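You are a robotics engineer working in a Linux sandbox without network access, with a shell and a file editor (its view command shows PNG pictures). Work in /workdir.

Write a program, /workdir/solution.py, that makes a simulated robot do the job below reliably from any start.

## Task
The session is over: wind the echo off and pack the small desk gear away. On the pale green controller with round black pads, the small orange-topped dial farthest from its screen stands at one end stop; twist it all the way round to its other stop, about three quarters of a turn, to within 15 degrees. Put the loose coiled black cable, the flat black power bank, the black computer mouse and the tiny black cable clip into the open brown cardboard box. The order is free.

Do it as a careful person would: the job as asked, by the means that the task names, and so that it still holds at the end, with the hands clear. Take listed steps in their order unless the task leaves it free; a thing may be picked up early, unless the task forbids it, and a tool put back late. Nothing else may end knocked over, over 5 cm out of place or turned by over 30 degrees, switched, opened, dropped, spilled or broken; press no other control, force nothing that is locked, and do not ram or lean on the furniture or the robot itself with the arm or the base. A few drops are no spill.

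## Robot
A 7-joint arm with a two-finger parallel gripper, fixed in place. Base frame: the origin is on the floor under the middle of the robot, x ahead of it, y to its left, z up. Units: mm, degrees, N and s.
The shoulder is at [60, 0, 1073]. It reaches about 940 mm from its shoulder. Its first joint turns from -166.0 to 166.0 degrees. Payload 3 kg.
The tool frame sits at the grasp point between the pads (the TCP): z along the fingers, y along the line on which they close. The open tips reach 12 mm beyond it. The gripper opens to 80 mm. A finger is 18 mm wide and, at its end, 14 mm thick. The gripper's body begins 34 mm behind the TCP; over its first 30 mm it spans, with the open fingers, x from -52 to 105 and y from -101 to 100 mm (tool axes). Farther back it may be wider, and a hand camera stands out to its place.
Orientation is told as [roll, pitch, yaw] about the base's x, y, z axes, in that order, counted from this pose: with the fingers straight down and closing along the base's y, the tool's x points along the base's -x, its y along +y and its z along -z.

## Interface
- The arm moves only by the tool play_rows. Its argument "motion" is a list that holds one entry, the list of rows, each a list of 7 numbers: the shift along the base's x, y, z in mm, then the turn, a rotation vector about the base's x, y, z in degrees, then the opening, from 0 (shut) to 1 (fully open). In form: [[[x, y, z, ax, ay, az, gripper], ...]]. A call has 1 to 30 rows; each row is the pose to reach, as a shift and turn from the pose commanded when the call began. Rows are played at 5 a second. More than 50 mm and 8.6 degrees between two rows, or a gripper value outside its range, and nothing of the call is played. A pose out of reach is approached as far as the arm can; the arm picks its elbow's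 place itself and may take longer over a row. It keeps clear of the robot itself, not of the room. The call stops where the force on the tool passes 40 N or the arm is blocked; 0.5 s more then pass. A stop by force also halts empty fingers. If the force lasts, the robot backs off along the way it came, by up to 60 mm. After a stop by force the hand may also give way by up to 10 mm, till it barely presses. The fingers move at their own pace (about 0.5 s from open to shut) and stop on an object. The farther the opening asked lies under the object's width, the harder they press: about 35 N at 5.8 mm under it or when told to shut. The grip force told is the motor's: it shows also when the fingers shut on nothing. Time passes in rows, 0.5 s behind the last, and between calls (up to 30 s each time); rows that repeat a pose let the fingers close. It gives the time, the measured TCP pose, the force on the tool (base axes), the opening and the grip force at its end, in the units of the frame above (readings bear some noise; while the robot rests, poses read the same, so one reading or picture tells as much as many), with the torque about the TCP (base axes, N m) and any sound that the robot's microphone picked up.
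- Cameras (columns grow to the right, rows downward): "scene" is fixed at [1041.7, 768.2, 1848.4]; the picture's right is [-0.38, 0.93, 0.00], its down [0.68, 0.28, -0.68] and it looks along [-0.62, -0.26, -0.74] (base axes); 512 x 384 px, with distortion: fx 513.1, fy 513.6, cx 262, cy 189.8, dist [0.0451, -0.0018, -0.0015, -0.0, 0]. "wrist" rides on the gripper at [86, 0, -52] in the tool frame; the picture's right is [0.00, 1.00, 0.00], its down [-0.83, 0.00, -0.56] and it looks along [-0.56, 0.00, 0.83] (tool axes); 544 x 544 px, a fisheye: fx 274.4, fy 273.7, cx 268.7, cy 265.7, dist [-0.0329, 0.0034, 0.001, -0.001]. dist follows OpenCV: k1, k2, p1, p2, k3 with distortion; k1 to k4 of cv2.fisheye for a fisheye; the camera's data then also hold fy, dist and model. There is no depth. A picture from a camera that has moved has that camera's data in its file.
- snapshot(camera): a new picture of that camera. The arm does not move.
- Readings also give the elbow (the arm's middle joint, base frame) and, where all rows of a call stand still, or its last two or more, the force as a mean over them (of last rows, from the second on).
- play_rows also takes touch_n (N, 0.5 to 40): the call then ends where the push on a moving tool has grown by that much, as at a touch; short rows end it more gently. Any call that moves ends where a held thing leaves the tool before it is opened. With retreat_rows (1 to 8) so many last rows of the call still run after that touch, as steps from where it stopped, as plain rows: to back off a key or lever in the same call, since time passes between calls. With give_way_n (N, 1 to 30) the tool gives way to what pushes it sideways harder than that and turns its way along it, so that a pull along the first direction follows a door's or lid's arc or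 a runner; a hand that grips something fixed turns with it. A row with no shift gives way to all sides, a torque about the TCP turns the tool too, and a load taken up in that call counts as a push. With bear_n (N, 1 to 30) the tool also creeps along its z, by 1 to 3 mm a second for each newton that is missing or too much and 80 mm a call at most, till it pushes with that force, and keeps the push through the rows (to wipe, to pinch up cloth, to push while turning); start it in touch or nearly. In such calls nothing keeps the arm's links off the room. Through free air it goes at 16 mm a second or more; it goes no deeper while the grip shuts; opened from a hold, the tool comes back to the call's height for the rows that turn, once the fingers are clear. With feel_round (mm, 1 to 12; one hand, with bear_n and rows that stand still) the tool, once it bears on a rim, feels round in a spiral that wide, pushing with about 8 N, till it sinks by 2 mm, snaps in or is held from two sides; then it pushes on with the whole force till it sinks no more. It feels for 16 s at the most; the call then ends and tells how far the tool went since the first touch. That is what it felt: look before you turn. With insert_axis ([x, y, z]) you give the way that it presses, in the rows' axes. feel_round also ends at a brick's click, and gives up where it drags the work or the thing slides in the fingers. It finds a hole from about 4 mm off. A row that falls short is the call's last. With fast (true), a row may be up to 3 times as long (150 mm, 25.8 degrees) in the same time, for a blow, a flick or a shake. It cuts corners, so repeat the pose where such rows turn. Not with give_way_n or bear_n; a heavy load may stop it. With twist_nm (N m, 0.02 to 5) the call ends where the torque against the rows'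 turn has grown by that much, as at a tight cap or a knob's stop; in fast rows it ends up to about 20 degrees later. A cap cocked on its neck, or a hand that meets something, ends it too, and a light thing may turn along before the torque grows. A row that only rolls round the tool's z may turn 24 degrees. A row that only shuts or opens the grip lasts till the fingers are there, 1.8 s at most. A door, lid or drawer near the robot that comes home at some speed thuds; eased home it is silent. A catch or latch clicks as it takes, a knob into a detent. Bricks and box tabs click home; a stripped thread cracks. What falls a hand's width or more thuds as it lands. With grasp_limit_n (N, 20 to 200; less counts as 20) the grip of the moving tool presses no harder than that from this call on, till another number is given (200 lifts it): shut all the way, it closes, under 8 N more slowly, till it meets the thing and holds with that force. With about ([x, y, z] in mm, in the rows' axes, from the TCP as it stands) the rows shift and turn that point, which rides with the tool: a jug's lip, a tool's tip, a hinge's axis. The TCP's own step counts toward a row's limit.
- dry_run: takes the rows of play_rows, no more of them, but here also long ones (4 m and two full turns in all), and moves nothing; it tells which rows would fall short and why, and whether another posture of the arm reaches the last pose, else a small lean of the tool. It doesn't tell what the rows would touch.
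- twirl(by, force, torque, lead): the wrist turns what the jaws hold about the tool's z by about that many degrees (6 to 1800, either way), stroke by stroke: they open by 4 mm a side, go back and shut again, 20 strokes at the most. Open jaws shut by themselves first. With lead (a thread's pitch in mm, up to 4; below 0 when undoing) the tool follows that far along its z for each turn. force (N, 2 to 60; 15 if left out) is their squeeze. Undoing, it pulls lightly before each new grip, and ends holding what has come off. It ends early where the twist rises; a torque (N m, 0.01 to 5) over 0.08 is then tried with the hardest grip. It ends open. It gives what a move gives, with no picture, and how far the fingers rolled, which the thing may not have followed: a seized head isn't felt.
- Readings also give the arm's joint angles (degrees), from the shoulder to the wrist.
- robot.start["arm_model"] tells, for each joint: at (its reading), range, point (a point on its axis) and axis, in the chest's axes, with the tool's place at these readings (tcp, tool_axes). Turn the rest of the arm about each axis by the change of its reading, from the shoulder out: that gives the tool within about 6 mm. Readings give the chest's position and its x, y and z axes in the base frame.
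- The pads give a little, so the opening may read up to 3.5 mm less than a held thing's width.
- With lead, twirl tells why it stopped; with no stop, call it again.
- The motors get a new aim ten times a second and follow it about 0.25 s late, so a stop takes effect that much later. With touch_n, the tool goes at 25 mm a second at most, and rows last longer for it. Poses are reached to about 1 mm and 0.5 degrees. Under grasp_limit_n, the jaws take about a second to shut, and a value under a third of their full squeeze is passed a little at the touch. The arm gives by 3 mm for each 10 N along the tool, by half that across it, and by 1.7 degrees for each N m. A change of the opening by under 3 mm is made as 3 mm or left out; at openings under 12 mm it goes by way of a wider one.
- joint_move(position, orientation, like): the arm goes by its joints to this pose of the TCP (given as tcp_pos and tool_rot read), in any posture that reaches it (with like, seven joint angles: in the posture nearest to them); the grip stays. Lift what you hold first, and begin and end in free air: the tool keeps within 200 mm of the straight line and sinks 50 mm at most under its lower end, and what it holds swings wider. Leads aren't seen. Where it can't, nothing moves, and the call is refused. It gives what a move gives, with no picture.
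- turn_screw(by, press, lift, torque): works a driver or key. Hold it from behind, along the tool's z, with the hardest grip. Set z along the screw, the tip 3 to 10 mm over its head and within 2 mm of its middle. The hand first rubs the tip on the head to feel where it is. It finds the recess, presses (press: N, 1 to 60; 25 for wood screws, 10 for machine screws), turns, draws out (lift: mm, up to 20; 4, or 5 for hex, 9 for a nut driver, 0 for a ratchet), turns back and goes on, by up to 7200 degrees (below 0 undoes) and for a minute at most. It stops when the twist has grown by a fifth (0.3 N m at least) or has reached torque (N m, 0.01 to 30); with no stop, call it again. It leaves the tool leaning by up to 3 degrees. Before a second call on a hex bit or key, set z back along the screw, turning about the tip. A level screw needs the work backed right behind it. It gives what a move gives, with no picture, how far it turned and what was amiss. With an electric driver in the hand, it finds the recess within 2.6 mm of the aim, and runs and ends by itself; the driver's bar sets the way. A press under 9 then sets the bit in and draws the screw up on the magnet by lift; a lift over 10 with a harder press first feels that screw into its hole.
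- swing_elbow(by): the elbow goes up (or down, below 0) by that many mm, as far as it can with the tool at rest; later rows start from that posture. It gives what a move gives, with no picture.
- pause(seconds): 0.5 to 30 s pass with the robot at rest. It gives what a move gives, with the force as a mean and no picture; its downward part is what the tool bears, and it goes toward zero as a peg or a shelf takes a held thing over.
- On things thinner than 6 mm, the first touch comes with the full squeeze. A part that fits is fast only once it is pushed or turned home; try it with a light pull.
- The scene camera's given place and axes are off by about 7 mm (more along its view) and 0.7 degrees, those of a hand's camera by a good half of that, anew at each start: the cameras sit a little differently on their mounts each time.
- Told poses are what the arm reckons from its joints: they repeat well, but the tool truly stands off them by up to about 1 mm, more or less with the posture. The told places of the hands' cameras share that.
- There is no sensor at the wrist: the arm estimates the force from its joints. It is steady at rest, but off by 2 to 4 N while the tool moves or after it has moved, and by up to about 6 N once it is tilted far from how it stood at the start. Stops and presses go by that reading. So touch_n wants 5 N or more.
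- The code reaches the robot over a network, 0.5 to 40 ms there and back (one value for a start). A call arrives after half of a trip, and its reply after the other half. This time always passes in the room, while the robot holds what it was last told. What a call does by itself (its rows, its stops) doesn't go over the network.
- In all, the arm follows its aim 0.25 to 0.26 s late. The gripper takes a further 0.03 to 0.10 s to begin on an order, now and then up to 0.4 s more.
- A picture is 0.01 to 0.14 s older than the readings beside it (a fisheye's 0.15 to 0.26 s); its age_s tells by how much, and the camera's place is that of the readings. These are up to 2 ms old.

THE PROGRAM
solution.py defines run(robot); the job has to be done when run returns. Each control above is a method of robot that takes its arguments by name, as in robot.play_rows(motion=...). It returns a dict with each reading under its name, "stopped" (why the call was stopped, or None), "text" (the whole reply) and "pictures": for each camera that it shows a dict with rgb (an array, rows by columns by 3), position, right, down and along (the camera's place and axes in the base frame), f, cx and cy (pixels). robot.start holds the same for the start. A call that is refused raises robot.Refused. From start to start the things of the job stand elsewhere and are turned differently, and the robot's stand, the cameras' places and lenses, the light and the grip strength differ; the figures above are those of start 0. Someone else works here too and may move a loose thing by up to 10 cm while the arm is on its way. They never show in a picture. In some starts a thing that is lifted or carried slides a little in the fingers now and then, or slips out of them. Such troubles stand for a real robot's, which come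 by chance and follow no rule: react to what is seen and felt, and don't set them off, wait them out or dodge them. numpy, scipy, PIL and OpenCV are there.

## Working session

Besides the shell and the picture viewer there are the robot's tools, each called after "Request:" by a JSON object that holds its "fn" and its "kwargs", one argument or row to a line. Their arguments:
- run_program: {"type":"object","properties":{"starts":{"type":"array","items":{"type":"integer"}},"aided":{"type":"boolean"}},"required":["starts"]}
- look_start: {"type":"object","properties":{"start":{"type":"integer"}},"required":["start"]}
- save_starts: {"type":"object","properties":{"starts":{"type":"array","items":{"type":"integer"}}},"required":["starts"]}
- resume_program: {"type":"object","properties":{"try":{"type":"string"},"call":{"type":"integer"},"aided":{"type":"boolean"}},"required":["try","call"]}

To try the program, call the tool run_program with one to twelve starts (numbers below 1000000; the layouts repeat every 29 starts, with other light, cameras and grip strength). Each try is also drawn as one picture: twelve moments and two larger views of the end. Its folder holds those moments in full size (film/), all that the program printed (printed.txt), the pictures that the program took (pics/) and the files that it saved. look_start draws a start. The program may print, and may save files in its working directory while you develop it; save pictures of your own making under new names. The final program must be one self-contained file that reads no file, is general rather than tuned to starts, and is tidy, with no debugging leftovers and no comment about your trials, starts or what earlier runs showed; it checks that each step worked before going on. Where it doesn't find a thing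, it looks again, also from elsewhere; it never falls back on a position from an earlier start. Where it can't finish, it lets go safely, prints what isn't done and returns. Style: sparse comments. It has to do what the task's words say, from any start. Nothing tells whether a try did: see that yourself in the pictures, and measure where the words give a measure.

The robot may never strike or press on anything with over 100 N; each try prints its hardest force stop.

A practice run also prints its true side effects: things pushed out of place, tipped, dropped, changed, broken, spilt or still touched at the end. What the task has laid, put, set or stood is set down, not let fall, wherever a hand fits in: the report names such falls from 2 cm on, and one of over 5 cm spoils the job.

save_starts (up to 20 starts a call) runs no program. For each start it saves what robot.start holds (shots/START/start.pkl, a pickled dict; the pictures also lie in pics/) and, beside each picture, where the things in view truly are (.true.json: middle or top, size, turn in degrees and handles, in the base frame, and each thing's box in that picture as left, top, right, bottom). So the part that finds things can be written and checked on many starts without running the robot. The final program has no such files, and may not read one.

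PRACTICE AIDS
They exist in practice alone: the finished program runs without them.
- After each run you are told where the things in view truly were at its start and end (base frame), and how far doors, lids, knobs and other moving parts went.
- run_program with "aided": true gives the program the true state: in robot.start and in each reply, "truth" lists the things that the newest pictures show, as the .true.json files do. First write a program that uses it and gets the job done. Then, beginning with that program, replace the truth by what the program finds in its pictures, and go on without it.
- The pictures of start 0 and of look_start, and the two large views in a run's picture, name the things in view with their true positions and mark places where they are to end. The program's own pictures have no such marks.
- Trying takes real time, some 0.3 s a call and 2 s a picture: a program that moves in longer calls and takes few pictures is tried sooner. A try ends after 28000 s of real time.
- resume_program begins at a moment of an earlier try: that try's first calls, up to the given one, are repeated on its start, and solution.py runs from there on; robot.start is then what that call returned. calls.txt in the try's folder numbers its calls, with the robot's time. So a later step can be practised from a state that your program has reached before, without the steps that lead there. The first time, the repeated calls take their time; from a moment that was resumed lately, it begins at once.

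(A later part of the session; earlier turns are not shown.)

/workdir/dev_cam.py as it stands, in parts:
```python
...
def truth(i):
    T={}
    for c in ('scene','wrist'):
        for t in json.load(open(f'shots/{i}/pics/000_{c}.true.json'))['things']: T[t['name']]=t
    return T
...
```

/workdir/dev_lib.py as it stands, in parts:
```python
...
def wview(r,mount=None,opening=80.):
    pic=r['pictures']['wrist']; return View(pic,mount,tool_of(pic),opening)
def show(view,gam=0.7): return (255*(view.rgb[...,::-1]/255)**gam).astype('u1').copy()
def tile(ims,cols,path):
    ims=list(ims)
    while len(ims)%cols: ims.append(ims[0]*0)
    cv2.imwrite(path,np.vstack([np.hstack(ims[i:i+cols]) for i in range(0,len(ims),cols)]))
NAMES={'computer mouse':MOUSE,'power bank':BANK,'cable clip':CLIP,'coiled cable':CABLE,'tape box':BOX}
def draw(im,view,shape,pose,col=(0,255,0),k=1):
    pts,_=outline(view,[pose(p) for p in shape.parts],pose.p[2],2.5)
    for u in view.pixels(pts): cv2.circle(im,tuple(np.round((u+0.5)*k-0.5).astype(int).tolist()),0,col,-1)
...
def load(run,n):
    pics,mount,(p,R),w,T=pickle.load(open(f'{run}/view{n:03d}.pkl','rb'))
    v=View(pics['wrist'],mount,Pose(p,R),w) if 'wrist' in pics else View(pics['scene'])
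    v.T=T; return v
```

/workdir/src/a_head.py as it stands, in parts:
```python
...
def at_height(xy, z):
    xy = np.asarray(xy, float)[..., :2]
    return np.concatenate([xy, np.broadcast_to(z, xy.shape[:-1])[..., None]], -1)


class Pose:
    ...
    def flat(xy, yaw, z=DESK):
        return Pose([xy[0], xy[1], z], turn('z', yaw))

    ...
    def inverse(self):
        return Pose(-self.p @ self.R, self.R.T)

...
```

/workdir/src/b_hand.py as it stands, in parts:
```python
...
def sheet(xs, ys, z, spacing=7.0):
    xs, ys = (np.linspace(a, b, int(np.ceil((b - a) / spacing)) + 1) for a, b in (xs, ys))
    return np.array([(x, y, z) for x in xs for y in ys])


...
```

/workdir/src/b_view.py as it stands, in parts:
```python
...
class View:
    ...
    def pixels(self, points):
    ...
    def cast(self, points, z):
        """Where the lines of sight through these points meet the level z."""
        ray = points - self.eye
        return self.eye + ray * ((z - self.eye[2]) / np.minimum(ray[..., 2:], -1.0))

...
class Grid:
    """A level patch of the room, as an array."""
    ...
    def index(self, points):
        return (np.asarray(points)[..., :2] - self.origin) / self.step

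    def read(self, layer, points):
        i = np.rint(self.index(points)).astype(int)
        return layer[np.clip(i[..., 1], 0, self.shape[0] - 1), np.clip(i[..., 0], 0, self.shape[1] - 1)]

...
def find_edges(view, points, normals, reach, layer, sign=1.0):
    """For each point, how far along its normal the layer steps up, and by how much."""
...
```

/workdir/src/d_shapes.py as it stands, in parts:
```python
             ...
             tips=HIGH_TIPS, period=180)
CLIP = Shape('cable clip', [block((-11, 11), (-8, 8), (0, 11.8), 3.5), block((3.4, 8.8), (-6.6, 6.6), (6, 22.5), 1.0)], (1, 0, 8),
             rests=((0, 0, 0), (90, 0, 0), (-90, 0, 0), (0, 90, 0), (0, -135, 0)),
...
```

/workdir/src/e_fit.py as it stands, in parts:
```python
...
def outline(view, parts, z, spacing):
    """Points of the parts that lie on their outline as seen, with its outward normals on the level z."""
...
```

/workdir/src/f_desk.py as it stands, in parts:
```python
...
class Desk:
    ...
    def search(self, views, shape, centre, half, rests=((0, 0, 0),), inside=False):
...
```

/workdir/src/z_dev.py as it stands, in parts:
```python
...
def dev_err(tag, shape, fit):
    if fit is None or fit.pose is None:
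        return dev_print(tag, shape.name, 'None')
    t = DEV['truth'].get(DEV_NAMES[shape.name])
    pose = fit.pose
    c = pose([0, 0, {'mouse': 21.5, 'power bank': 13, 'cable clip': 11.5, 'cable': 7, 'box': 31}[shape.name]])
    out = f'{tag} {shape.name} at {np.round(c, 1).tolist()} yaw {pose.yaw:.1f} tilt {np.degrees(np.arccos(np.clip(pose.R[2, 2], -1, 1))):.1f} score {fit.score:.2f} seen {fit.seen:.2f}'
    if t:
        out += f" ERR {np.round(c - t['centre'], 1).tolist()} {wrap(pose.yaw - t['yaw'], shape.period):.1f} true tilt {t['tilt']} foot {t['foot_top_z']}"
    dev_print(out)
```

```bash
cd /workdir && cat > lg.py <<'E'
import sys,re
# compact log: lg.py run [from pattern] [mv]
t=open(sys.argv[1]+'/dev.txt').read().splitlines()
pat=sys.argv[2] if len(sys.argv)>2 else 'grasp'; mv='mv' in sys.argv[3:]
i=next((k for k,l in enumerate(t) if re.search(pat,l)),0); look=''
for l in t[i:]:
    if l.startswith('  look'): look=l.split()[1]; continue
    if l.startswith('  mv'):
        if not (mv or 'STOP' in l or l.rstrip().endswith("']")): continue
        l=re.sub(r'^  mv ([\d.]+) \[[^\]]*\]',r'  mv \1',l); l=re.sub(r' j7 [-\d.]+','',l)
    else:
        l=re.sub(r' at \[[^\]]*\]','',l) if 'ERR' in l else l; l=look+' '+l; l=l.replace('true tilt','tt').replace('score ','s').replace('seen ','v').replace('power ','').replace('cable clip','clip').replace('foot ','')
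    print(l.replace(', ',',')[:170])
E
python lg.py runs/008_start0
```

```text
 grasp mouse [-15.8 719.5 764.7] 88 0 80 0.0
10 follow mouse yaw -1.6 tilt 0.0 s0.86 v1.00 ERR [0.5,1.3,0.5] 0.4 tt 0 [740.0,783.0]
10 grasp mouse [-15.8 719.3 764.7] 88 0 80 0.1
11 follow mouse yaw -0.5 tilt 0.0 s0.73 v1.00 ERR [-0.5,1.6,0.5] 1.5 tt 0 [740.0,783.0]
12 follow mouse yaw 9.5 tilt 0.0 s0.54 v0.96 ERR [-3.4,2.4,0.5] 11.5 tt 0 [740.0,783.0]
12 search mouse yaw 9.5 tilt 0.0 s0.54 v0.96 ERR [-3.4,2.4,0.5] 11.5 tt 0 [740.0,783.0]
12 grasp mouse [-15.8 719.3 764.7] -92 0 80 1.2
13 follow box yaw -223.2 tilt 0.0 s0.51 v0.79 ERR [-1.2,-5.2,0.0] 1.8 tt 0 [740.0,802.0]
13 search box yaw -225.2 tilt 0.0 s0.49 v0.79 ERR [-4.2,3.7,0.0] -0.2 tt 0 [740.0,802.0]
13 follow mouse yaw -3.6 tilt 0.0 s0.86 v1.00 ERR [0.4,0.8,0.5] -1.6 tt 0 [740.0,783.0]
13 grasp mouse [-16.2 718.8 764.7] -94 0 80 1.6
14 follow mouse yaw -4.1 tilt 0.0 s0.76 v1.00 ERR [0.3,0.8,0.5] -2.1 tt 0 [740.0,783.0]
15 follow mouse yaw -3.7 tilt 0.0 s0.57 v1.00 ERR [-0.0,0.5,0.5] -1.7 tt 0 [740.0,783.0]
15 search mouse yaw -3.7 tilt 0.0 s0.57 v1.00 ERR [-0.0,0.5,0.5] -1.7 tt 0 [740.0,783.0]
16 held mouse yaw -4.5 tilt 2.3 s0.57 v0.71 ERR [-1.2,0.8,1.8] -2.5 tt 0 [827.0,870.0]
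16    in hand [ 4.5 -1.5  6.6]
16 spot mouse [103.1 565.  769.6] -125 0 5.0
17 held mouse yaw -37.4 tilt 3.7 s0.47 v0.70 ERR [0.5,0.7,1.6] -3.4 tt 0 [827.0,870.0]
17    in hand [ 5.1 -1.2  6.5]
17 follow box yaw -222.0 tilt 0.0 s0.27 v0.71 ERR [-1.6,-5.4,0.0] 3.0 tt 0 [740.0,802.0]
17 search box yaw -225.1 tilt 0.0 s0.63 v0.73 ERR [0.3,-0.2,0.0] -0.1 tt 0 [740.0,802.0]
17 spot mouse [105.2 571.2 769.5] -126 0 5.0
18 held mouse yaw -37.3 tilt 29.4 s0.39 v0.69 ERR [-16.9,-17.8,-0.7] -2.3 tt 0 [745.0,788.0]
18    in hand [-17.6  -3.   11. ]
19 follow box yaw -225.1 tilt 0.0 s0.60 v1.00 ERR [0.5,0.2,-0.0] -0.1 tt 0 [740.0,802.0]
19 search box yaw -225.1 tilt 0.0 s0.60 v1.00 ERR [0.5,0.2,-0.0] -0.1 tt 0 [740.0,802.0]
19 follow mouse yaw -39.5 tilt 26.5 s0.49 v1.00 ERR [-11.1,-13.2,3.5] -4.5 tt 0 [744.0,787.0]
19 search mouse yaw -35.4 tilt 0.0 s0.74 v1.00 ERR [-0.1,0.8,-0.5] -0.4 tt 0 [744.0,787.0]
20 follow box yaw -225.1 tilt 0.0 s0.57 v1.00 ERR [0.3,0.1,-0.0] -0.1 tt 0 [740.0,802.0]
20 search box yaw -225.1 tilt 0.0 s0.57 v1.00 ERR [0.3,0.1,-0.0] -0.1 tt 0 [740.0,802.0]
20 follow bank yaw 39.6 tilt 0.0 s0.91 v1.00 ERR [1.3,-0.4,-0.0] -0.4 tt 0 [740.0,766.0]
20 follow cable yaw 44.6 tilt 0.0 s0.66 v1.00 ERR [-0.8,-1.1,-0.0] -0.4 tt 0 [740.0,754.0]
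20 search cable yaw 44.6 tilt 0.0 s0.66 v1.00 ERR [-0.8,-1.1,-0.0] -0.4 tt 0 [740.0,754.0]
20 follow mouse yaw -36.6 tilt 8.5 s0.74 v1.00 ERR [2.7,5.0,-0.4] 4.4 tt 0 [744.0,787.0]
20 grasp bank [217.2 725.5 764.7] -231 0 68 0.0
21 follow bank yaw 39.4 tilt 0.0 s0.86 v1.00 ERR [1.8,-1.2,-0.0] -0.6 tt 0 [740.0,766.0]
21 follow clip yaw -201.0 tilt 0.0 s0.97 v1.00 ERR [0.8,0.8,0.5] 0.0 tt 0 [740.0,763.0]
21 follow cable yaw 44.0 tilt 0.0 s0.65 v1.00 ERR [0.9,0.7,-0.0] -1.0 tt 0 [740.0,754.0]
21 search cable yaw 44.0 tilt 0.0 s0.65 v1.00 ERR [0.9,0.7,0.0] -1.0 tt 0 [740.0,754.0]
21 grasp bank [217.8 724.8 764.7] -231 0 68 0.2
22 follow bank yaw 39.3 tilt 0.0 s0.84 v1.00 ERR [1.1,-0.6,-0.0] -0.7 tt 0 [740.0,766.0]
23 follow bank yaw 39.3 tilt 0.0 s0.77 v0.97 ERR [0.0,0.6,-0.0] -0.7 tt 0 [740.0,766.0]
24 held bank yaw 39.3 tilt 0.3 s0.80 v0.75 ERR [0.0,0.7,-0.2] 0.3 tt 0 [827.0,853.0]
24    in hand [-1.7 -0.3 11.9]
24 spot bank [151.  533.5 783.9] -264 0 4.0
25 held bank yaw 4.9 tilt 0.5 s0.63 v0.61 ERR [1.2,1.5,-0.5] -1.1 tt 0 [827.0,854.0]
25    in hand [-2.7 -1.  12.5]
25 follow box yaw -225.1 tilt 0.0 s0.58 v0.58 ERR [0.8,0.8,-0.0] -0.1 tt 0 [740.0,802.0]
25 search box None
25 spot bank [151.8 531.  769.5] -264 0 3.0
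  mv 154.7 [151.9,531.1,824.2] [0.0,0.4,95.8] w 49.8 35.6 F [-0.3,0.8,-2.3] {'touch_n': 7} STOP stopped in row 8: the force on the tool changed by as much as was asked; t
26 held bank yaw 5.1 tilt 6.6 s0.69 v0.71 ERR [0.4,1.5,-1.6] -0.9 tt 2 [797.0,828.0]
26    in hand [-2.5 -0.7 12.8]
27 held bank yaw 4.8 tilt 2.5 s0.65 v0.61 ERR [1.7,1.6,-1.1] -1.2 tt 2 [825.0,856.0]
27    in hand [-2.3 -1.2 12.7]
27 follow box yaw -225.2 tilt 0.0 s0.72 v0.56 ERR [0.7,0.9,-0.0] -0.2 tt 0 [740.0,802.0]
27 search box None
27 spot bank [151.5 531.4 771.7] -264 0 3.0
  mv 161.8 [151.4,531.2,816.7] [0.2,-0.3,95.9] w 49.8 35.0 F [-1.1,-1.1,-1.8] {'touch_n': 7} STOP stopped in row 10: the force on the tool changed by as much as was asked
28 held bank yaw 4.0 tilt 9.9 s0.60 v0.69 ERR [2.2,2.0,-0.1] -2.0 tt 11 [780.0,830.0]
28    in hand [-1.5 -2.  11.8]
29 held bank yaw 5.4 tilt 11.2 s0.72 v0.70 ERR [0.6,1.1,-1.0] -0.6 tt 11 [815.0,866.0]
29    in hand [-1.3 -0.2 12.3]
29 follow box yaw -225.2 tilt 0.0 s0.59 v0.53 ERR [0.8,0.1,-0.0] -0.2 tt 0 [740.0,802.0]
29 search box None
29 spot bank [152.5 532.6 781.3] -264 0 3.0
  mv 169.3 [153.0,532.4,813.8] [-0.1,0.1,95.9] w 49.8 34.2 F [-0.9,0.2,-0.7] {'touch_n': 7} STOP stopped in row 10: the force on the tool changed by as much as was asked;
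30 held bank yaw 4.5 tilt 11.3 s0.61 v0.68 ERR [0.9,1.7,-0.4] -1.5 tt 12 [776.0,828.0]
30    in hand [-1.2 -1.  12.2]
31 held bank yaw 5.4 tilt 11.7 s0.71 v0.67 ERR [0.3,1.4,-0.8] -0.6 tt 11 [817.0,868.0]
31    in hand [-1.   0.1 12.3]
31 follow box yaw -224.8 tilt 0.0 s0.34 v0.59 ERR [-0.5,-1.3,-0.0] 0.2 tt 0 [740.0,802.0]
31 search box None
31 spot bank [152.7 532.8 781.3] -264 0 3.0
  mv 177.4 [152.6,533.1,812.6] [0.0,0.0,95.9] w 49.8 34.1 F [-1.0,-0.9,-2.0] {'touch_n': 7} STOP stopped in row 10: the force on the tool changed by as much as was asked;
32 held bank yaw 4.6 tilt 12.3 s0.58 v0.70 ERR [1.2,1.1,-0.6] -1.4 tt 12 [774.0,828.0]
32    in hand [-0.9 -0.7 12.2]
33 held bank yaw 5.5 tilt 12.5 s0.67 v0.68 ERR [0.6,1.4,-0.8] -0.5 tt 12 [817.0,870.0]
33    in hand [-1.1 -0.6 12.1]
33 follow box yaw -224.8 tilt 0.0 s0.38 v0.55 ERR [0.9,-0.1,-0.0] 0.2 tt 0 [740.0,802.0]
33 search box None
33 spot bank [152.  532.6 782.1] -264 0 3.0
  mv 185.2 [151.3,532.4,811.2] [0.0,-0.2,96.0] w 49.8 33.9 F [0.2,0.3,-1.0] {'touch_n': 7} STOP stopped in row 11: the force on the tool changed by as much as was asked; 
34 held bank yaw 6.9 tilt 13.9 s0.50 v0.69 ERR [-0.3,1.5,-0.0] 0.9 tt 14 [771.0,828.0]
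34    in hand [-1.1  0.4 12.2]
35 held bank yaw 5.7 tilt 14.6 s0.72 v0.69 ERR [0.4,1.4,-0.2] -0.3 tt 14 [816.0,873.0]
35    in hand [-1.1 -0.1 12. ]
35 follow box yaw -224.8 tilt 0.0 s0.40 v0.50 ERR [2.2,1.8,-0.0] 0.2 tt 0 [740.0,802.0]
35 search box None
35 spot bank [152.5 532.8 784. ] -264 0 3.0
  mv 193.2 [152.7,532.7,810.0] [0.0,-0.2,96.0] w 49.8 34.1 F [-1.0,-1.5,-1.2] {'touch_n': 7} STOP stopped in row 12: the force on the tool changed by as much as was asked
36 held bank yaw 4.5 tilt 15.5 s0.54 v0.66 ERR [1.0,1.5,0.3] -1.5 tt 15 [768.0,828.0]
36    in hand [-0.6 -1.4 11.7]
```

```bash
cd /workdir && cat >> dev_lib.py <<'E'
def true_pose(v,name):
    t=v.T[name]; return Pose.flat(t['centre'],t['yaw'],t['foot_top_z'][0])
def overlay(run,n,names=('computer mouse','tape box','power bank'),k=1,inner=(97,62)):
    v=load(run,n); im=cv2.resize(show(v),None,fx=k,fy=k,interpolation=cv2.INTER_CUBIC)
    for nm in names:
        if nm in v.T:
            P=true_pose(v,nm); draw(im,v,NAMES[nm],P,k=k)
            if nm=='tape box':
                pts=np.vstack([sheet((-inner[0],inner[0]),(y,y),62,6) for y in (-inner[1],inner[1])]+[sheet((x,x),(-inner[1],inner[1]),62,6) for x in (-inner[0],inner[0])])
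                for u in v.pixels(P(pts)): cv2.circle(im,tuple(np.round((u+0.5)*k-0.5).astype(int).tolist()),0,(255,0,255),-1)
    return im
E
python - <<'E'
from dev_lib import *
tile([overlay('runs/008_start0',n) for n in (12,13,17,18,20,25)],3,'v/z.png')
E
```

```text
(no output)
```

View /workdir/v/z.png

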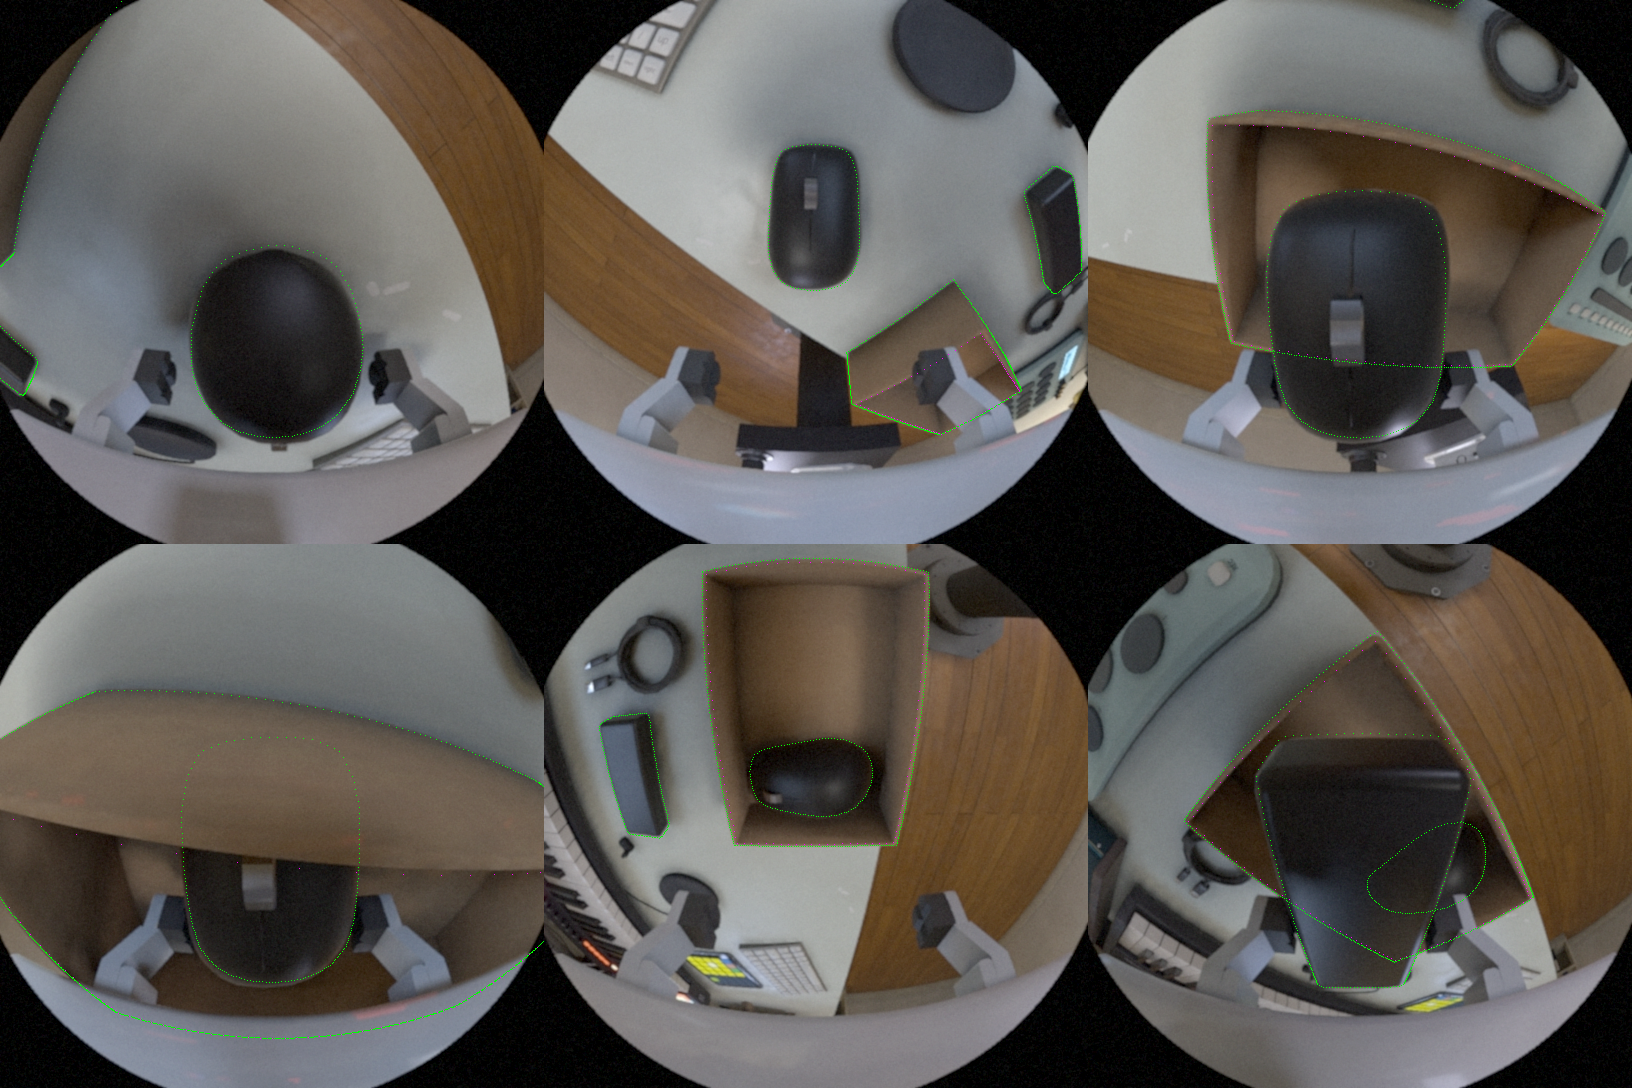

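```bash
cd /workdir && python - <<'E'
from dev_lib import *
for run,n in (('runs/008_start0',25),('runs/008_start0',26),('runs/008_start0',20)):
    v=load(run,n); B=true_pose(v,'tape box')
    for nm in ('computer mouse','power bank'):
        if nm in v.T:
            P=B.inverse()@true_pose(v,nm); h=P(NAMES[nm].hull); print(n,nm,np.round(P.p,1),round(P.yaw),np.round(h.min(0),1),np.round(h.max(0),1))
    print('  tcp',np.round(B.inverse()(v.tool.p),1))
ims=[]
for n,c in ((25,(92,57)),(25,(60,58)),(17,(-92,57)),(20,(92,57))):
    v=load('runs/008_start0',n); B=true_pose(v,'tape box'); g=Grid(c,14,0.1)
    im=cv2.remap(show(v,.5),v.pixels(B(at_height(g.xy,62))).astype('f4'),None,cv2.INTER_CUBIC)
    im=cv2.normalize(im,None,0,255,cv2.NORM_MINMAX)
    for k in range(0,6):
        y=int(g.index([0,65-k])[1]); cv2.line(im,(130,y),(140+8*(k==0),y),(0,255,0))
        x=int(g.index([np.sign(c[0])*(100-k),0])[0]); cv2.line(im,(x,130),(x,140+8*(k==0)),(0,255,0))
    print(np.round(B.inverse()(v.eye)))
    ims.append(im)
tile(ims,4,'v/z.png')
E
python lg.py runs/008_start22 | grep -v search | awk 'NR>8'
```

```text
25 computer mouse [-65.1   2.8   4. ] 4 [-95.3 -50.2   4. ] [-33.1  56.   45.5]
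25 power bank [29.  -0.7 87. ] -129 [-35.5 -59.2  87. ] [ 93.5  57.8 113. ]
  tcp [ 30.2  -1.3 112. ]
26 computer mouse [-65.1   2.8   4. ] 4 [-95.3 -50.2   4. ] [-33.1  56.   45.5]
26 power bank [31.1 -1.4 57. ] -129 [-33.4 -59.9  57. ] [95.6 57.1 83. ]
  tcp [31.7 -2.1 84.2]
20 computer mouse [-65.1   2.8   4. ] 4 [-95.3 -50.2   4. ] [-33.1  56.   45.5]
20 power bank [-60.8 181.    0. ] -95 [-127.4  151.     0. ] [  5.8 211.   26. ]
  tcp [-45.9   0.4 170.2]
[ 98. -55. 162.]
[ 98. -55. 162.]
[-42.  73. 162.]
[ 42.   2. 220.]
13 follow clip yaw -215.5 tilt 0.0 s0.97 v1.00 ERR [-0.4,0.8,0.5] 0.5 tt 0 [740.0,763.0]
13 grasp mouse [ 87.1 729.5 770.7] -220 0 80 11.5
14 follow mouse yaw -131.0 tilt 0.0 s0.75 v1.00 ERR [0.1,1.3,0.5] -2.0 tt 0 [740.0,783.0]
15 follow mouse yaw -130.2 tilt 0.0 s0.51 v1.00 ERR [0.1,1.3,0.5] -1.2 tt 0 [740.0,783.0]
15 grasp mouse [ 97.8 720.4 764.7] -220 0 72 11.0
16 follow mouse yaw -120.0 tilt 0.0 s0.15 v1.00 ERR [15.6,24.4,0.5] 5.0 tt 0 [740.0,783.0]
16 follow clip yaw -215.8 tilt 0.0 s0.97 v1.00 ERR [-0.8,0.8,0.5] 0.2 tt 0 [740.0,763.0]
16 grasp mouse [ 67.5 705.7 764.6] -217 6 80 11.0
17 follow mouse yaw -126.7 tilt 0.0 s0.85 v1.00 ERR [1.0,-0.1,0.5] -1.7 tt 0 [740.0,783.0]
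17 follow clip yaw -215.9 tilt 0.0 s0.97 v1.00 ERR [0.1,0.5,0.5] 0.1 tt 0 [740.0,763.0]
17 grasp mouse [ 68.5 705.2 764.6] -217 6 80 6.3
18 follow mouse yaw -127.0 tilt 0.0 s0.77 v1.00 ERR [0.1,0.7,0.5] -2.0 tt 0 [740.0,783.0]
19 follow mouse yaw -127.3 tilt 0.0 s0.49 v0.94 ERR [-1.4,2.8,0.5] -2.3 tt 0 [740.0,783.0]
20 held mouse yaw -129.6 tilt 0.9 s0.65 v0.71 ERR [1.7,1.2,2.1] -3.6 tt 0 [827.0,871.0]
20    in hand [ 4.5 -3.   6.1]
20 follow box yaw -225.1 tilt 0.0 s0.75 v0.26 ERR [-0.2,-0.9,-0.0] -0.1 tt 0 [740.0,802.0]
20 spot mouse [190.8 501.3 773.1] 54 0 5.0
21 held mouse yaw -220.3 tilt 12.7 s0.54 v0.67 ERR [1.2,3.5,-1.7] -5.3 tt 12 [814.0,879.0]
21    in hand [ 0.8 -0.5 12.4]
21 follow box yaw -225.2 tilt 0.0 s0.70 v0.69 ERR [1.2,0.4,0.0] -0.2 tt 0 [740.0,802.0]
21 spot mouse [139.2 550.3 775.3] 43 12 5.0
22 held mouse yaw -232.8 tilt 7.7 s0.51 v0.76 ERR [0.5,5.9,-1.6] -6.8 tt 20 [804.0,886.0]
22    in hand [-0.1  0.8 13.5]
22 follow box yaw -225.3 tilt 0.0 s0.70 v0.55 ERR [-0.2,-0.3,-0.0] -0.3 tt 0 [740.0,802.0]
22 spot mouse [138.4 550.6 776.5] 43 20 5.0
23 held mouse yaw -215.0 tilt 45.9 s0.22 v0.61 ERR [7.4,19.6,-7.0] 12.0 tt 21 [742.0,806.0]
23    in hand [-0.1  0.8 13.5]
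24 follow box yaw -225.3 tilt 0.0 s0.62 v0.98 ERR [-0.5,-0.4,0.0] -0.3 tt 0 [740.0,802.0]
24 follow bank yaw -207.8 tilt 0.0 s0.98 v1.00 ERR [0.4,-0.1,-0.0] 0.2 tt 0 [740.0,766.0]
24 follow cable yaw 44.7 tilt 0.0 s0.77 v0.98 ERR [0.5,-0.6,-0.0] -0.3 tt 0 [740.0,754.0]
24 follow mouse yaw -230.3 tilt 8.3 s0.89 v1.00 ERR [-1.9,0.0,-6.6] -2.3 tt 0 [744.0,787.0]
25 follow box yaw -225.3 tilt 0.0 s0.59 v0.99 ERR [-0.3,0.0,-0.0] -0.3 tt 0 [740.0,802.0]
25 follow bank yaw -207.9 tilt 0.0 s0.93 v1.00 ERR [0.5,-0.5,-0.0] 0.1 tt 0 [740.0,766.0]
25 follow cable yaw 43.8 tilt 0.0 s0.64 v0.98 ERR [-1.3,-1.6,-0.0] -1.2 tt 0 [740.0,754.0]
25 follow mouse yaw -229.7 tilt 23.5 s0.75 v1.00 ERR [0.9,5.6,-3.4] -1.7 tt 0 [744.0,787.0]
25 grasp bank [269.3 676.  764.7] 62 0 68 0.0
26 follow bank yaw -207.9 tilt 0.0 s0.86 v1.00 ERR [0.1,0.8,-0.0] 0.1 tt 0 [740.0,766.0]
26 follow cable yaw 44.1 tilt 0.0 s0.67 v1.00 ERR [0.4,0.6,-0.0] -0.9 tt 0 [740.0,754.0]
26 grasp bank [269.1 676.8 764.7] 62 0 68 0.1
27 follow bank yaw -207.9 tilt 0.0 s0.83 v1.00 ERR [-0.1,0.4,-0.0] 0.1 tt 0 [740.0,766.0]
28 follow bank yaw -207.9 tilt 0.0 s0.69 v0.96 ERR [-0.0,0.9,-0.0] 0.1 tt 0 [740.0,766.0]
29 held bank yaw -208.5 tilt 1.3 s0.61 v0.71 ERR [0.3,0.8,-0.4] -0.5 tt 0 [827.0,854.0]
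29    in hand [ 0.2  0.4 11.8]
29 follow box yaw -225.1 tilt 0.0 s0.97 v0.21 ERR [-1.4,-0.1,0.0] -0.1 tt 0 [740.0,802.0]
29 spot bank [185.9 499.9 779.8] -186 0 4.0
30 held bank yaw -96.5 tilt 0.8 s0.72 v0.70 ERR [-0.1,0.9,0.1] -0.5 tt 1 [821.0,848.0]
30    in hand [ 1.  -0.6 16.8]
30 follow box yaw -225.3 tilt 0.0 s0.67 v0.66 ERR [-0.0,0.4,0.0] -0.3 tt 0 [740.0,802.0]
30 spot bank [185.  498.9 783.8] -186 0 4.0
31 held bank yaw -95.8 tilt 1.8 s0.50 v0.63 ERR [-1.7,0.3,-2.8] 0.2 tt 1 [753.0,781.0]
31    in hand [-0.3  0.3 20.1]
32 follow box yaw -225.3 tilt 0.0 s0.61 v0.97 ERR [-0.3,-0.1,-0.0] -0.3 tt 0 [740.0,802.0]
32 follow cable yaw 44.4 tilt 0.0 s0.65 v0.96 ERR [-1.1,-1.9,-0.0] -0.6 tt 0 [740.0,754.0]
32 follow mouse yaw -226.1 tilt 28.3 s0.75 v0.94 ERR [1.9,6.4,-2.3] 1.9 tt 0 [744.0,787.0]
32 follow bank yaw -94.5 tilt 9.7 s0.52 v0.98 ERR [0.3,0.2,6.5] 1.5 tt 0 [744.0,770.0]
32 grasp clip [ -0.8 694.8 757.7] -218 0 34 0.0
33 follow clip yaw -216.1 tilt 0.0 s0.96 v1.00 ERR [0.2,0.3,0.5] -0.1 tt 0 [740.0,763.0]
33 grasp clip [-6.000e-01  6.939e+02  7.577e+02] -216 0 34 0.5
34 follow clip yaw -216.1 tilt 0.0 s0.92 v1.00 ERR [-0.4,0.7,0.5] -0.1 tt 0 [740.0,763.0]
35 follow clip yaw -215.9 tilt 0.0 s0.89 v1.00 ERR [-1.2,1.1,0.5] 0.1 tt 0 [740.0,763.0]
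36 held clip yaw -216.7 tilt 5.9 s0.99 v0.17 ERR [0.5,-0.0,1.1] -0.7 tt 0 [834.0,857.0]
36    in hand [ 0.2 -0.2  9.7]
36 follow box yaw -225.3 tilt 0.0 s0.00 v0.00 ERR [-0.3,-0.1,0.0] -0.3 tt 0 [740.0,802.0]
36 spot clip [192.  556.1 771.7] 45 0 7.615773
37 held clip yaw 34.2 tilt 29.7 s0.55 v0.47 ERR [6.8,4.8,-7.9] -10.8 tt 0 [832.0,856.0]
37    in hand [-5.9 -1.3 19.7]
37 follow box yaw -225.6 tilt 0.0 s0.49 v0.82 ERR [-1.0,0.4,0.0] -0.6 tt 0 [740.0,802.0]
37 spot clip [185.8 550.8 773.7] 60 0 6.0
38 held clip yaw 47.0 tilt 35.0 s0.56 v0.44 ERR [5.0,6.6,-8.3] -12.0 tt 0 [832.0,855.0]
38    in hand [-5.5 -1.  19.9]
38 follow box yaw -225.4 tilt 0.0 s0.46 v0.79 ERR [-1.2,0.6,0.0] -0.4 tt 0 [740.0,802.0]
38 spot clip [184.1 551.6 774.9] 60 0 6.3245554
39 held clip yaw 38.9 tilt 38.7 s0.55 v0.51 ERR [14.6,25.4,-27.5] -20.1 tt 0 [755.0,778.0]
39    in hand [-26.7  -0.4  38.8]
40 follow box yaw -225.3 tilt 0.0 s0.63 v0.98 ERR [-0.9,0.2,0.0] -0.3 tt 0 [740.0,802.0]
40 follow cable yaw 44.8 tilt 0.0 s0.74 v0.99 ERR [0.9,-0.2,-0.0] -0.2 tt 0 [740.0,754.0]
40 follow mouse yaw -224.7 tilt 23.9 s0.70 v1.00 ERR [-3.1,7.8,-7.6] 3.3 tt 0 [744.0,787.0]
40 follow bank yaw -96.0 tilt 2.5 s0.85 v0.99 ERR [0.6,0.7,-0.2] 0.0 tt 0 [744.0,770.0]
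40 follow clip yaw 55.0 tilt 39.7 s0.34 v1.00 ERR [12.8,19.8,-17.7] -5.0 tt 0 [744.0,767.0]
40 grasp cable [299.  609.5 755.7] -170 0 28 0.2
41 follow box yaw -225.4 tilt 0.0 s0.49 v0.86 ERR [-2.2,0.0,-0.0] -0.4 tt 0 [740.0,802.0]
41 follow cable yaw 44.5 tilt 0.0 s0.66 v1.00 ERR [-0.3,0.3,-0.0] -0.5 tt 0 [740.0,754.0]
41 grasp cable [298.4 610.4 755.7] -170 0 28 0.4
42 follow cable yaw 44.6 tilt 0.0 s0.47 v0.92 ERR [-0.7,-0.1,-0.0] -0.4 tt 0 [740.0,754.0]
43 follow cable yaw 44.8 tilt 0.0 s0.45 v0.84 ERR [-1.2,-0.4,-0.0] -0.2 tt 0 [740.0,754.0]
44 held cable yaw 45.1 tilt 2.7 s0.52 v0.53 ERR [-1.1,-0.4,-0.7] 0.1 tt 0 [836.0,850.0]
44    in hand [ 5.8 24.4 10.5]
44 spot cable [169.6 497.  788.5] -102 0 15.0
45 held cable yaw -245.5 tilt 3.1 s0.42 v0.58 ERR [0.0,-2.0,-1.8] 1.5 tt 0 [836.0,851.0]
45    in hand [ 5.3 24.8 11.4]
45 follow box yaw -225.3 tilt 0.0 s0.55 v0.67 ERR [-0.2,0.6,0.0] -0.3 tt 0 [740.0,802.0]
45 spot cable [172.8 498.3 789.4] -102 0 14.0
46 held cable yaw -245.7 tilt 5.4 s0.27 v0.28 ERR [0.1,0.6,2.4] 1.3 tt 1 [770.0,785.0]
46    in hand [ 5.3 24.8 11.4]
47 follow box yaw -225.2 tilt 0.0 s0.63 v1.00 ERR [0.3,-0.6,0.0] -0.2 tt 0 [740.0,802.0]
47 follow mouse yaw -227.5 tilt 38.3 s0.81 v0.90 ERR [3.7,10.2,-3.1] -0.5 tt 0 [744.0,787.0]
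47 follow bank yaw -98.2 tilt 14.3 s0.49 v0.54 ERR [1.3,-1.7,3.9] -2.2 tt 0 [744.0,770.0]
47 follow clip yaw 59.0 tilt 0.0 s0.00 v0.00 ERR [0.9,1.1,-0.5] -1.0 tt 0 [744.0,767.0]
47 follow cable yaw -242.6 tilt 15.7 s0.34 v0.51 ERR [0.2,1.4,-1.2] 5.4 tt 0 [770.0,784.0]
```

View /workdir/v/z.png

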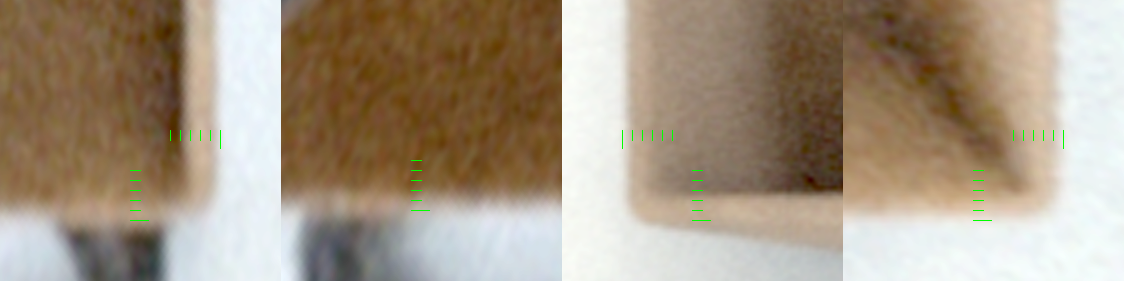

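```bash
cd /workdir && python lg.py runs/008_start22 grasp mv | head -40 | grep -v -E "search|clip" | cut -c1-130; python - <<'E'
from dev_lib import *
for n in list(range(7,24)):
    v=load('runs/008_start22',n); t=v.T.get('computer mouse'); w=v.T.get('computer mouse scroll wheel')
    if t: print(n,np.round(v.tool.p).tolist(),t['centre'],t['yaw'],t['tilt'],w and w['centre'])
E
```

```text
 grasp mouse [ 87.1 722.6 770.7] -225 0 80 8.0
  mv 66.6 [87.4,722.8,864.7] [0.1,0.2,134.9] w 80.1 0.1 F [0.1,1.2,1.4]   
10 follow mouse yaw -136.4 tilt 0.0 s0.83 v1.00 ERR [-0.4,0.7,0.5] -1.4 tt 0 [740.0,783.0]
10 grasp mouse [ 86.7 723.  770.7] -226 0 80 8.3
  mv 67.8 [86.5,723.7,864.8] [0.1,0.2,133.5] w 80.1 0.1 F [-1.6,0.5,0.5]   
  mv 70.9 [86.7,724.0,812.7] [0.1,0.1,133.5] w 80.1 0.0 F [0.1,-0.2,0.3] {'touch_n': 8}  
11 follow mouse yaw -136.8 tilt 0.0 s0.75 v1.00 ERR [0.0,1.1,0.5] -1.8 tt 0 [740.0,783.0]
  mv 73.7 [87.0,722.9,770.6] [0.1,0.1,133.6] w 80.1 0.0 F [0.8,-0.8,0.3] {'touch_n': 8}  
12 follow mouse yaw -136.0 tilt 0.0 s0.56 v1.00 ERR [-0.1,1.3,0.5] -1.0 tt 0 [740.0,783.0]
  mv 77.8 [87.5,726.3,781.0] [-0.3,-0.4,133.4] w 47.6 37.8 F [1.3,-1.2,16.6] {'grasp_limit_n': 200}  
  mv 79.8 [87.8,726.7,780.6] [-0.1,-0.6,133.3] w 79.4 0.1 F [-0.4,-0.7,1.6] {'grasp_limit_n': 200}  
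  mv 81.7 [86.8,723.0,864.9] [0.0,-0.1,133.3] w 79.4 0.3 F [0.3,1.0,-0.7]   
12 grasp mouse [ 90.4 719.1 764.6] -226 6 80 9.0
  mv 83.1 [90.0,718.8,865.1] [-0.2,6.0,133.8] w 79.4 0.1 F [0.7,0.4,-0.2]   
13 follow mouse yaw -130.3 tilt 0.0 s0.82 v1.00 ERR [-0.2,1.0,0.5] -1.3 tt 0 [740.0,783.0]
13 grasp mouse [ 87.1 729.5 770.7] -220 0 80 11.5
  mv 84.5 [87.4,730.0,865.4] [-0.1,-0.2,139.7] w 79.4 0.1 F [0.5,-0.9,0.7]   
  mv 87.6 [87.4,729.5,812.5] [-0.1,-0.1,139.7] w 79.4 0.0 F [0.8,0.4,0.2] {'touch_n': 8}  
14 follow mouse yaw -131.0 tilt 0.0 s0.75 v1.00 ERR [0.1,1.3,0.5] -2.0 tt 0 [740.0,783.0]
  mv 90.5 [87.4,730.0,770.5] [-0.1,-0.2,139.7] w 79.4 0.1 F [0.4,2.0,-0.2] {'touch_n': 8}  
15 follow mouse yaw -130.2 tilt 0.0 s0.51 v1.00 ERR [0.1,1.3,0.5] -1.2 tt 0 [740.0,783.0]
  mv 94.4 [87.2,732.2,780.5] [-0.4,-0.6,139.6] w 47.9 40.1 F [0.9,0.3,15.7] {'grasp_limit_n': 200}  
  mv 96.5 [88.4,735.3,792.9] [0.1,-0.9,139.6] w 79.4 0.0 F [1.8,2.4,19.6] {'grasp_limit_n': 200}  
  mv 98.5 [87.1,730.0,865.5] [0.0,0.1,139.7] w 80.1 0.1 F [1.0,0.8,-1.5]   
15 grasp mouse [ 97.8 720.4 764.7] -220 0 72 11.0
  mv 99.8 [97.8,720.7,864.9] [0.0,0.1,139.7] w 80.1 0.1 F [-0.1,0.3,1.3]   
16 follow mouse yaw -120.0 tilt 0.0 s0.15 v1.00 ERR [15.6,24.4,0.5] 5.0 tt 0 [740.0,783.0]
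16 grasp mouse [ 67.5 705.7 764.6] -217 6 80 11.0
  mv 103.1 [67.4,706.2,865.6] [-0.2,5.8,142.7] w 80.1 0.0 F [0.6,0.3,-0.7]   
17 follow mouse yaw -126.7 tilt 0.0 s0.85 v1.00 ERR [1.0,-0.1,0.5] -1.7 tt 0 [740.0,783.0]
17 grasp mouse [ 68.5 705.2 764.6] -217 6 80 6.3
  mv 104.3 [68.3,705.6,865.4] [-0.2,5.8,143.2] w 80.1 0.0 F [0.4,0.4,0.7]   
  mv 107.5 [68.7,705.6,811.9] [-0.2,5.8,143.2] w 80.1 0.1 F [-0.6,-0.7,0.6] {'touch_n': 8}  
7 [144.0, 560.0, 1020.0] [94.0, 715.0, 761.0] -135.0 0 [115.0, 698.0, 767.0]
8 [292.0, 656.0, 990.0] [94.0, 715.0, 761.0] -135.0 0 None
9 [105.0, 694.0, 990.0] [94.0, 715.0, 761.0] -135.0 0 [115.0, 698.0, 767.0]
10 [87.0, 723.0, 865.0] [94.0, 715.0, 761.0] -135.0 0 [115.0, 698.0, 767.0]
11 [87.0, 724.0, 813.0] [94.0, 715.0, 761.0] -135.0 0 [115.0, 698.0, 767.0]
12 [87.0, 723.0, 771.0] [94.0, 715.0, 761.0] -135.0 0 [115.0, 698.0, 767.0]
13 [90.0, 719.0, 865.0] [95.0, 722.0, 761.0] -129.0 0 [118.0, 707.0, 767.0]
14 [87.0, 730.0, 812.0] [95.0, 722.0, 761.0] -129.0 0 [118.0, 707.0, 767.0]
15 [87.0, 730.0, 770.0] [95.0, 722.0, 761.0] -129.0 0 [118.0, 707.0, 767.0]
16 [98.0, 721.0, 865.0] [76.0, 699.0, 761.0] -125.0 0 [100.0, 685.0, 767.0]
17 [67.0, 706.0, 866.0] [76.0, 699.0, 761.0] -125.0 0 [100.0, 685.0, 767.0]
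18 [69.0, 706.0, 812.0] [76.0, 699.0, 761.0] -125.0 0 [100.0, 685.0, 767.0]
19 [68.0, 705.0, 765.0] [76.0, 699.0, 761.0] -125.0 0 [100.0, 685.0, 767.0]
20 [68.0, 706.0, 852.0] [77.0, 700.0, 849.0] -126.0 0 [100.0, 686.0, 855.0]
21 [191.0, 502.0, 852.0] [185.0, 493.0, 846.0] 145.0 12 [171.0, 469.0, 846.0]
22 [139.0, 550.0, 852.0] [131.0, 544.0, 845.0] 134.0 20 [112.0, 524.0, 843.0]
23 [138.0, 551.0, 777.0] [131.0, 545.0, 774.0] 133.0 21 [114.0, 523.0, 778.0]
```

```bash
cd /workdir && grep -h "grasp_limit" runs/008_start0/dev.txt runs/008_start22/dev.txt | cut -c1-135; cat > dev_mouse.py <<'E'
from dev_lib import *
S0=np.array([(-53, 2.5, 5.5), (-51, 10.3, 11.5), (-48, 16.7, 16.8), (-44, 20.9, 23.7), (-36, 26.4, 33), (-28, 29.4, 37.5),
                (-20, 30.6, 40.3), (-12, 31.1, 41.5), (-4, 30.6, 41), (4, 29.7, 39.4), (20, 28, 34), (36, 26.2, 26.1),
                (44, 23.8, 21.6), (49, 20.7, 18), (52, 13.6, 13.4), (53, 4.5, 8.3)])
def body(x):
    S=S0.copy(); S[:,1]+=x[:16]; S[:,2]+=x[16:32]
    a=np.radians([0, 3, 10, 20, 32, 45, 60, 75, 90])
    arch=[(side*u,z) for u,z in zip(abs(np.cos(a))**(0.96+x[32]/10),np.sin(a)**(0.5+x[33]/10)) for side in (-1,1)]
    return np.array([(w*u,y,h*z) for y,w,h in S for u,z in arch])
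groups=[('runs/008_start0',[10,11,12,13,14,15]),('runs/008_start22',[10,11,12]),('runs/008_start22',[13,14,15]),('runs/008_start22',[17,18,19])]
G=[]
for run,ns in groups:
    V=[load(run,n) for n in ns]; G.append((V,true_pose(V[0],'computer mouse')))
L=pickle.load(open('runs/004_start9/log.pkl','rb')); m=np.load('runs/004_start9/mount.npy'); T=truth(9)['computer mouse']
G.append(([wview(r,m) for t,r in L if t=='computer mouse'],Pose.flat(T['centre'],T['yaw'])))
x=np.zeros(34+3*len(G))
def pose(x,k): d=x[34+3*k:37+3*k]; return G[k][1]@Pose.flat(d[:2],d[2],0)
for it,reach in enumerate((8,5,4,3)):
    obs=[]
    for k,(V,_) in enumerate(G):
        for v in V:
            z=757; pts,nr=outline(v,[pose(x,k)(body(x))],z,3.0); flat=v.cast(pts,z); px=np.linalg.norm(pose(x,k).p-v.eye)/v.focal[0]
            gap,h,seen=find_edges(v,flat,nr,reach*max(px,.6),'tone'); ok=seen&(h>0.25)
            obs.append((k,v,(flat+gap[:,None]*nr)[ok],nr[ok],px,np.maximum(1,np.linalg.norm(flat-v.eye,axis=1)[ok]/(v.eye[2]-z))))
    def res(x):
        B=body(x); out=[]
        for k,v,e,nr,px,ob in obs:
            f=v.cast(pose(x,k)(B),757); r=((f@nr.T).max(0)-(e*nr).sum(1))/px/ob; out.append(r/(1+(r/1.5)**2)**.25)
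        return np.concatenate(out+[x[:34]/2.5,np.diff(x[:16],2)/.5,np.diff(x[16:32],2)/.5,x[34:]/.25])
    r0=res(x); f=least_squares(res,x,diff_step=None,x_scale=1,max_nfev=25); x=f.x; print(np.sqrt((r0**2).mean()).round(3),np.sqrt((f.fun**2).mean()).round(3))
S=S0.copy(); S[:,1]+=x[:16]; S[:,2]+=x[16:32]; print([(int(a),round(b,1),round(c,1)) for a,b,c in S.tolist()],0.96+x[32]/10,0.5+x[33]/10,np.round(x[34:],1))
E
python dev_mouse.py
```

```text
  mv 95.2 [-16.2, 718.8, 764.7] [-16.1, 718.4, 764.7] [-0.1, 0.1, -93.6] w 61.0 34.4 F [-1.6, 0.0, 0.9] j7 -143.6 {'grasp_limit_n': 200
  mv 108.9 [105.2, 571.2, 769.5] [105.5, 570.9, 769.6] [-0.1, 0.2, -126.5] w 69.0 0.1 F [-0.3, 0.7, 1.3] j7 -108.8 {'grasp_limit_n': 20
  mv 143.7 [217.8, 724.8, 764.7] [217.4, 724.8, 764.8] [0.0, -0.2, 129.1] w 49.8 35.0 F [-0.3, 1.6, 1.2] j7 -33.2 {'grasp_limit_n': 200
  mv 77.8 [86.7, 723.0, 770.7] [87.5, 726.3, 781.0] [-0.3, -0.4, 133.4] w 47.6 37.8 F [1.3, -1.2, 16.6] j7 -27.6 {'grasp_limit_n': 200}
  mv 79.8 [86.7, 723.0, 770.7] [87.8, 726.7, 780.6] [-0.1, -0.6, 133.3] w 79.4 0.1 F [-0.4, -0.7, 1.6] j7 -27.7 {'grasp_limit_n': 200} 
  mv 94.4 [87.1, 729.5, 770.7] [87.2, 732.2, 780.5] [-0.4, -0.6, 139.6] w 47.9 40.1 F [0.9, 0.3, 15.7] j7 -34.3 {'grasp_limit_n': 200} 
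  mv 96.5 [87.1, 729.5, 770.7] [88.4, 735.3, 792.9] [0.1, -0.9, 139.6] w 79.4 0.0 F [1.8, 2.4, 19.6] j7 -35.1 {'grasp_limit_n': 200}  
  mv 115.3 [68.5, 705.2, 764.6] [68.4, 705.5, 764.8] [-0.1, 5.8, 143.2] w 60.9 42.1 F [0.5, -0.5, 0.4] j7 -32.6 {'grasp_limit_n': 200} 
  mv 133.3 [138.4, 550.6, 776.5] [138.4, 551.4, 776.0] [19.6, 2.2, 43.6] w 68.9 0.0 F [0.6, 1.2, 0.2] j7 28.2 {'grasp_limit_n': 200}  
  mv 167.8 [269.1, 676.8, 764.7] [269.5, 677.1, 764.9] [-0.1, 0.0, 62.1] w 49.7 41.7 F [0.4, -1.2, -0.2] j7 23.1 {'grasp_limit_n': 200}
  mv 184.9 [185.0, 498.9, 783.8] [184.6, 499.5, 784.3] [-0.1, -0.1, 173.7] w 57.7 0.1 F [-0.3, 1.3, 0.3] j7 -65.4 {'grasp_limit_n': 200
  mv 204.0 [-0.6, 693.9, 757.7] [-0.8, 693.9, 757.7] [0.1, -0.1, 143.7] w 14.7 42.3 F [0.1, 0.0, 0.5] j7 -27.4 {'grasp_limit_n': 200}  
  mv 223.2 [184.1, 551.6, 774.9] [184.2, 552.1, 775.0] [0.1, -0.1, 59.9] w 22.8 0.2 F [-0.1, 0.3, 0.3] j7 35.5 {'grasp_limit_n': 200}  
  mv 249.9 [298.4, 610.4, 755.7] [298.5, 611.1, 755.8] [0.0, 0.1, -170.2] w 9.8 42.4 F [0.3, 0.6, 0.6] j7 -94.6 {'grasp_limit_n': 200} 
  mv 266.8 [172.8, 498.3, 789.4] [172.8, 499.3, 789.3] [-0.2, -0.2, -102.3] w 17.8 0.1 F [0.2, 0.0, 1.6] j7 -141.2 {'grasp_limit_n': 20
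1.088 0.904
0.908 0.887
0.882 0.867
0.865 0.86
[(-53, 1.3, 5.1), (-51, 9.5, 11.1), (-48, 16.3, 16.5), (-44, 20.6, 23.7), (-36, 26.1, 33.9), (-28, 29.4, 39.1), (-20, 30.5, 42.7), (-12, 31.2, 43.7), (-4, 30.8, 42.8), (4, 29.9, 41.2), (20, 28.0, 35.4), (36, 26.5, 27.2), (44, 24.3, 22.3), (49, 21.2, 18.8), (52, 13.3, 14.5), (53, 3.1, 9.8)] 1.0954570969314505 0.5210380168994715 [ 0.2  0.8 -1.  -0.7 -0.7 -1.3 -1.  -0.6 -1.3 -0.8 -0.3 -1.1 -0.1 -0.7
 -0.2]
```

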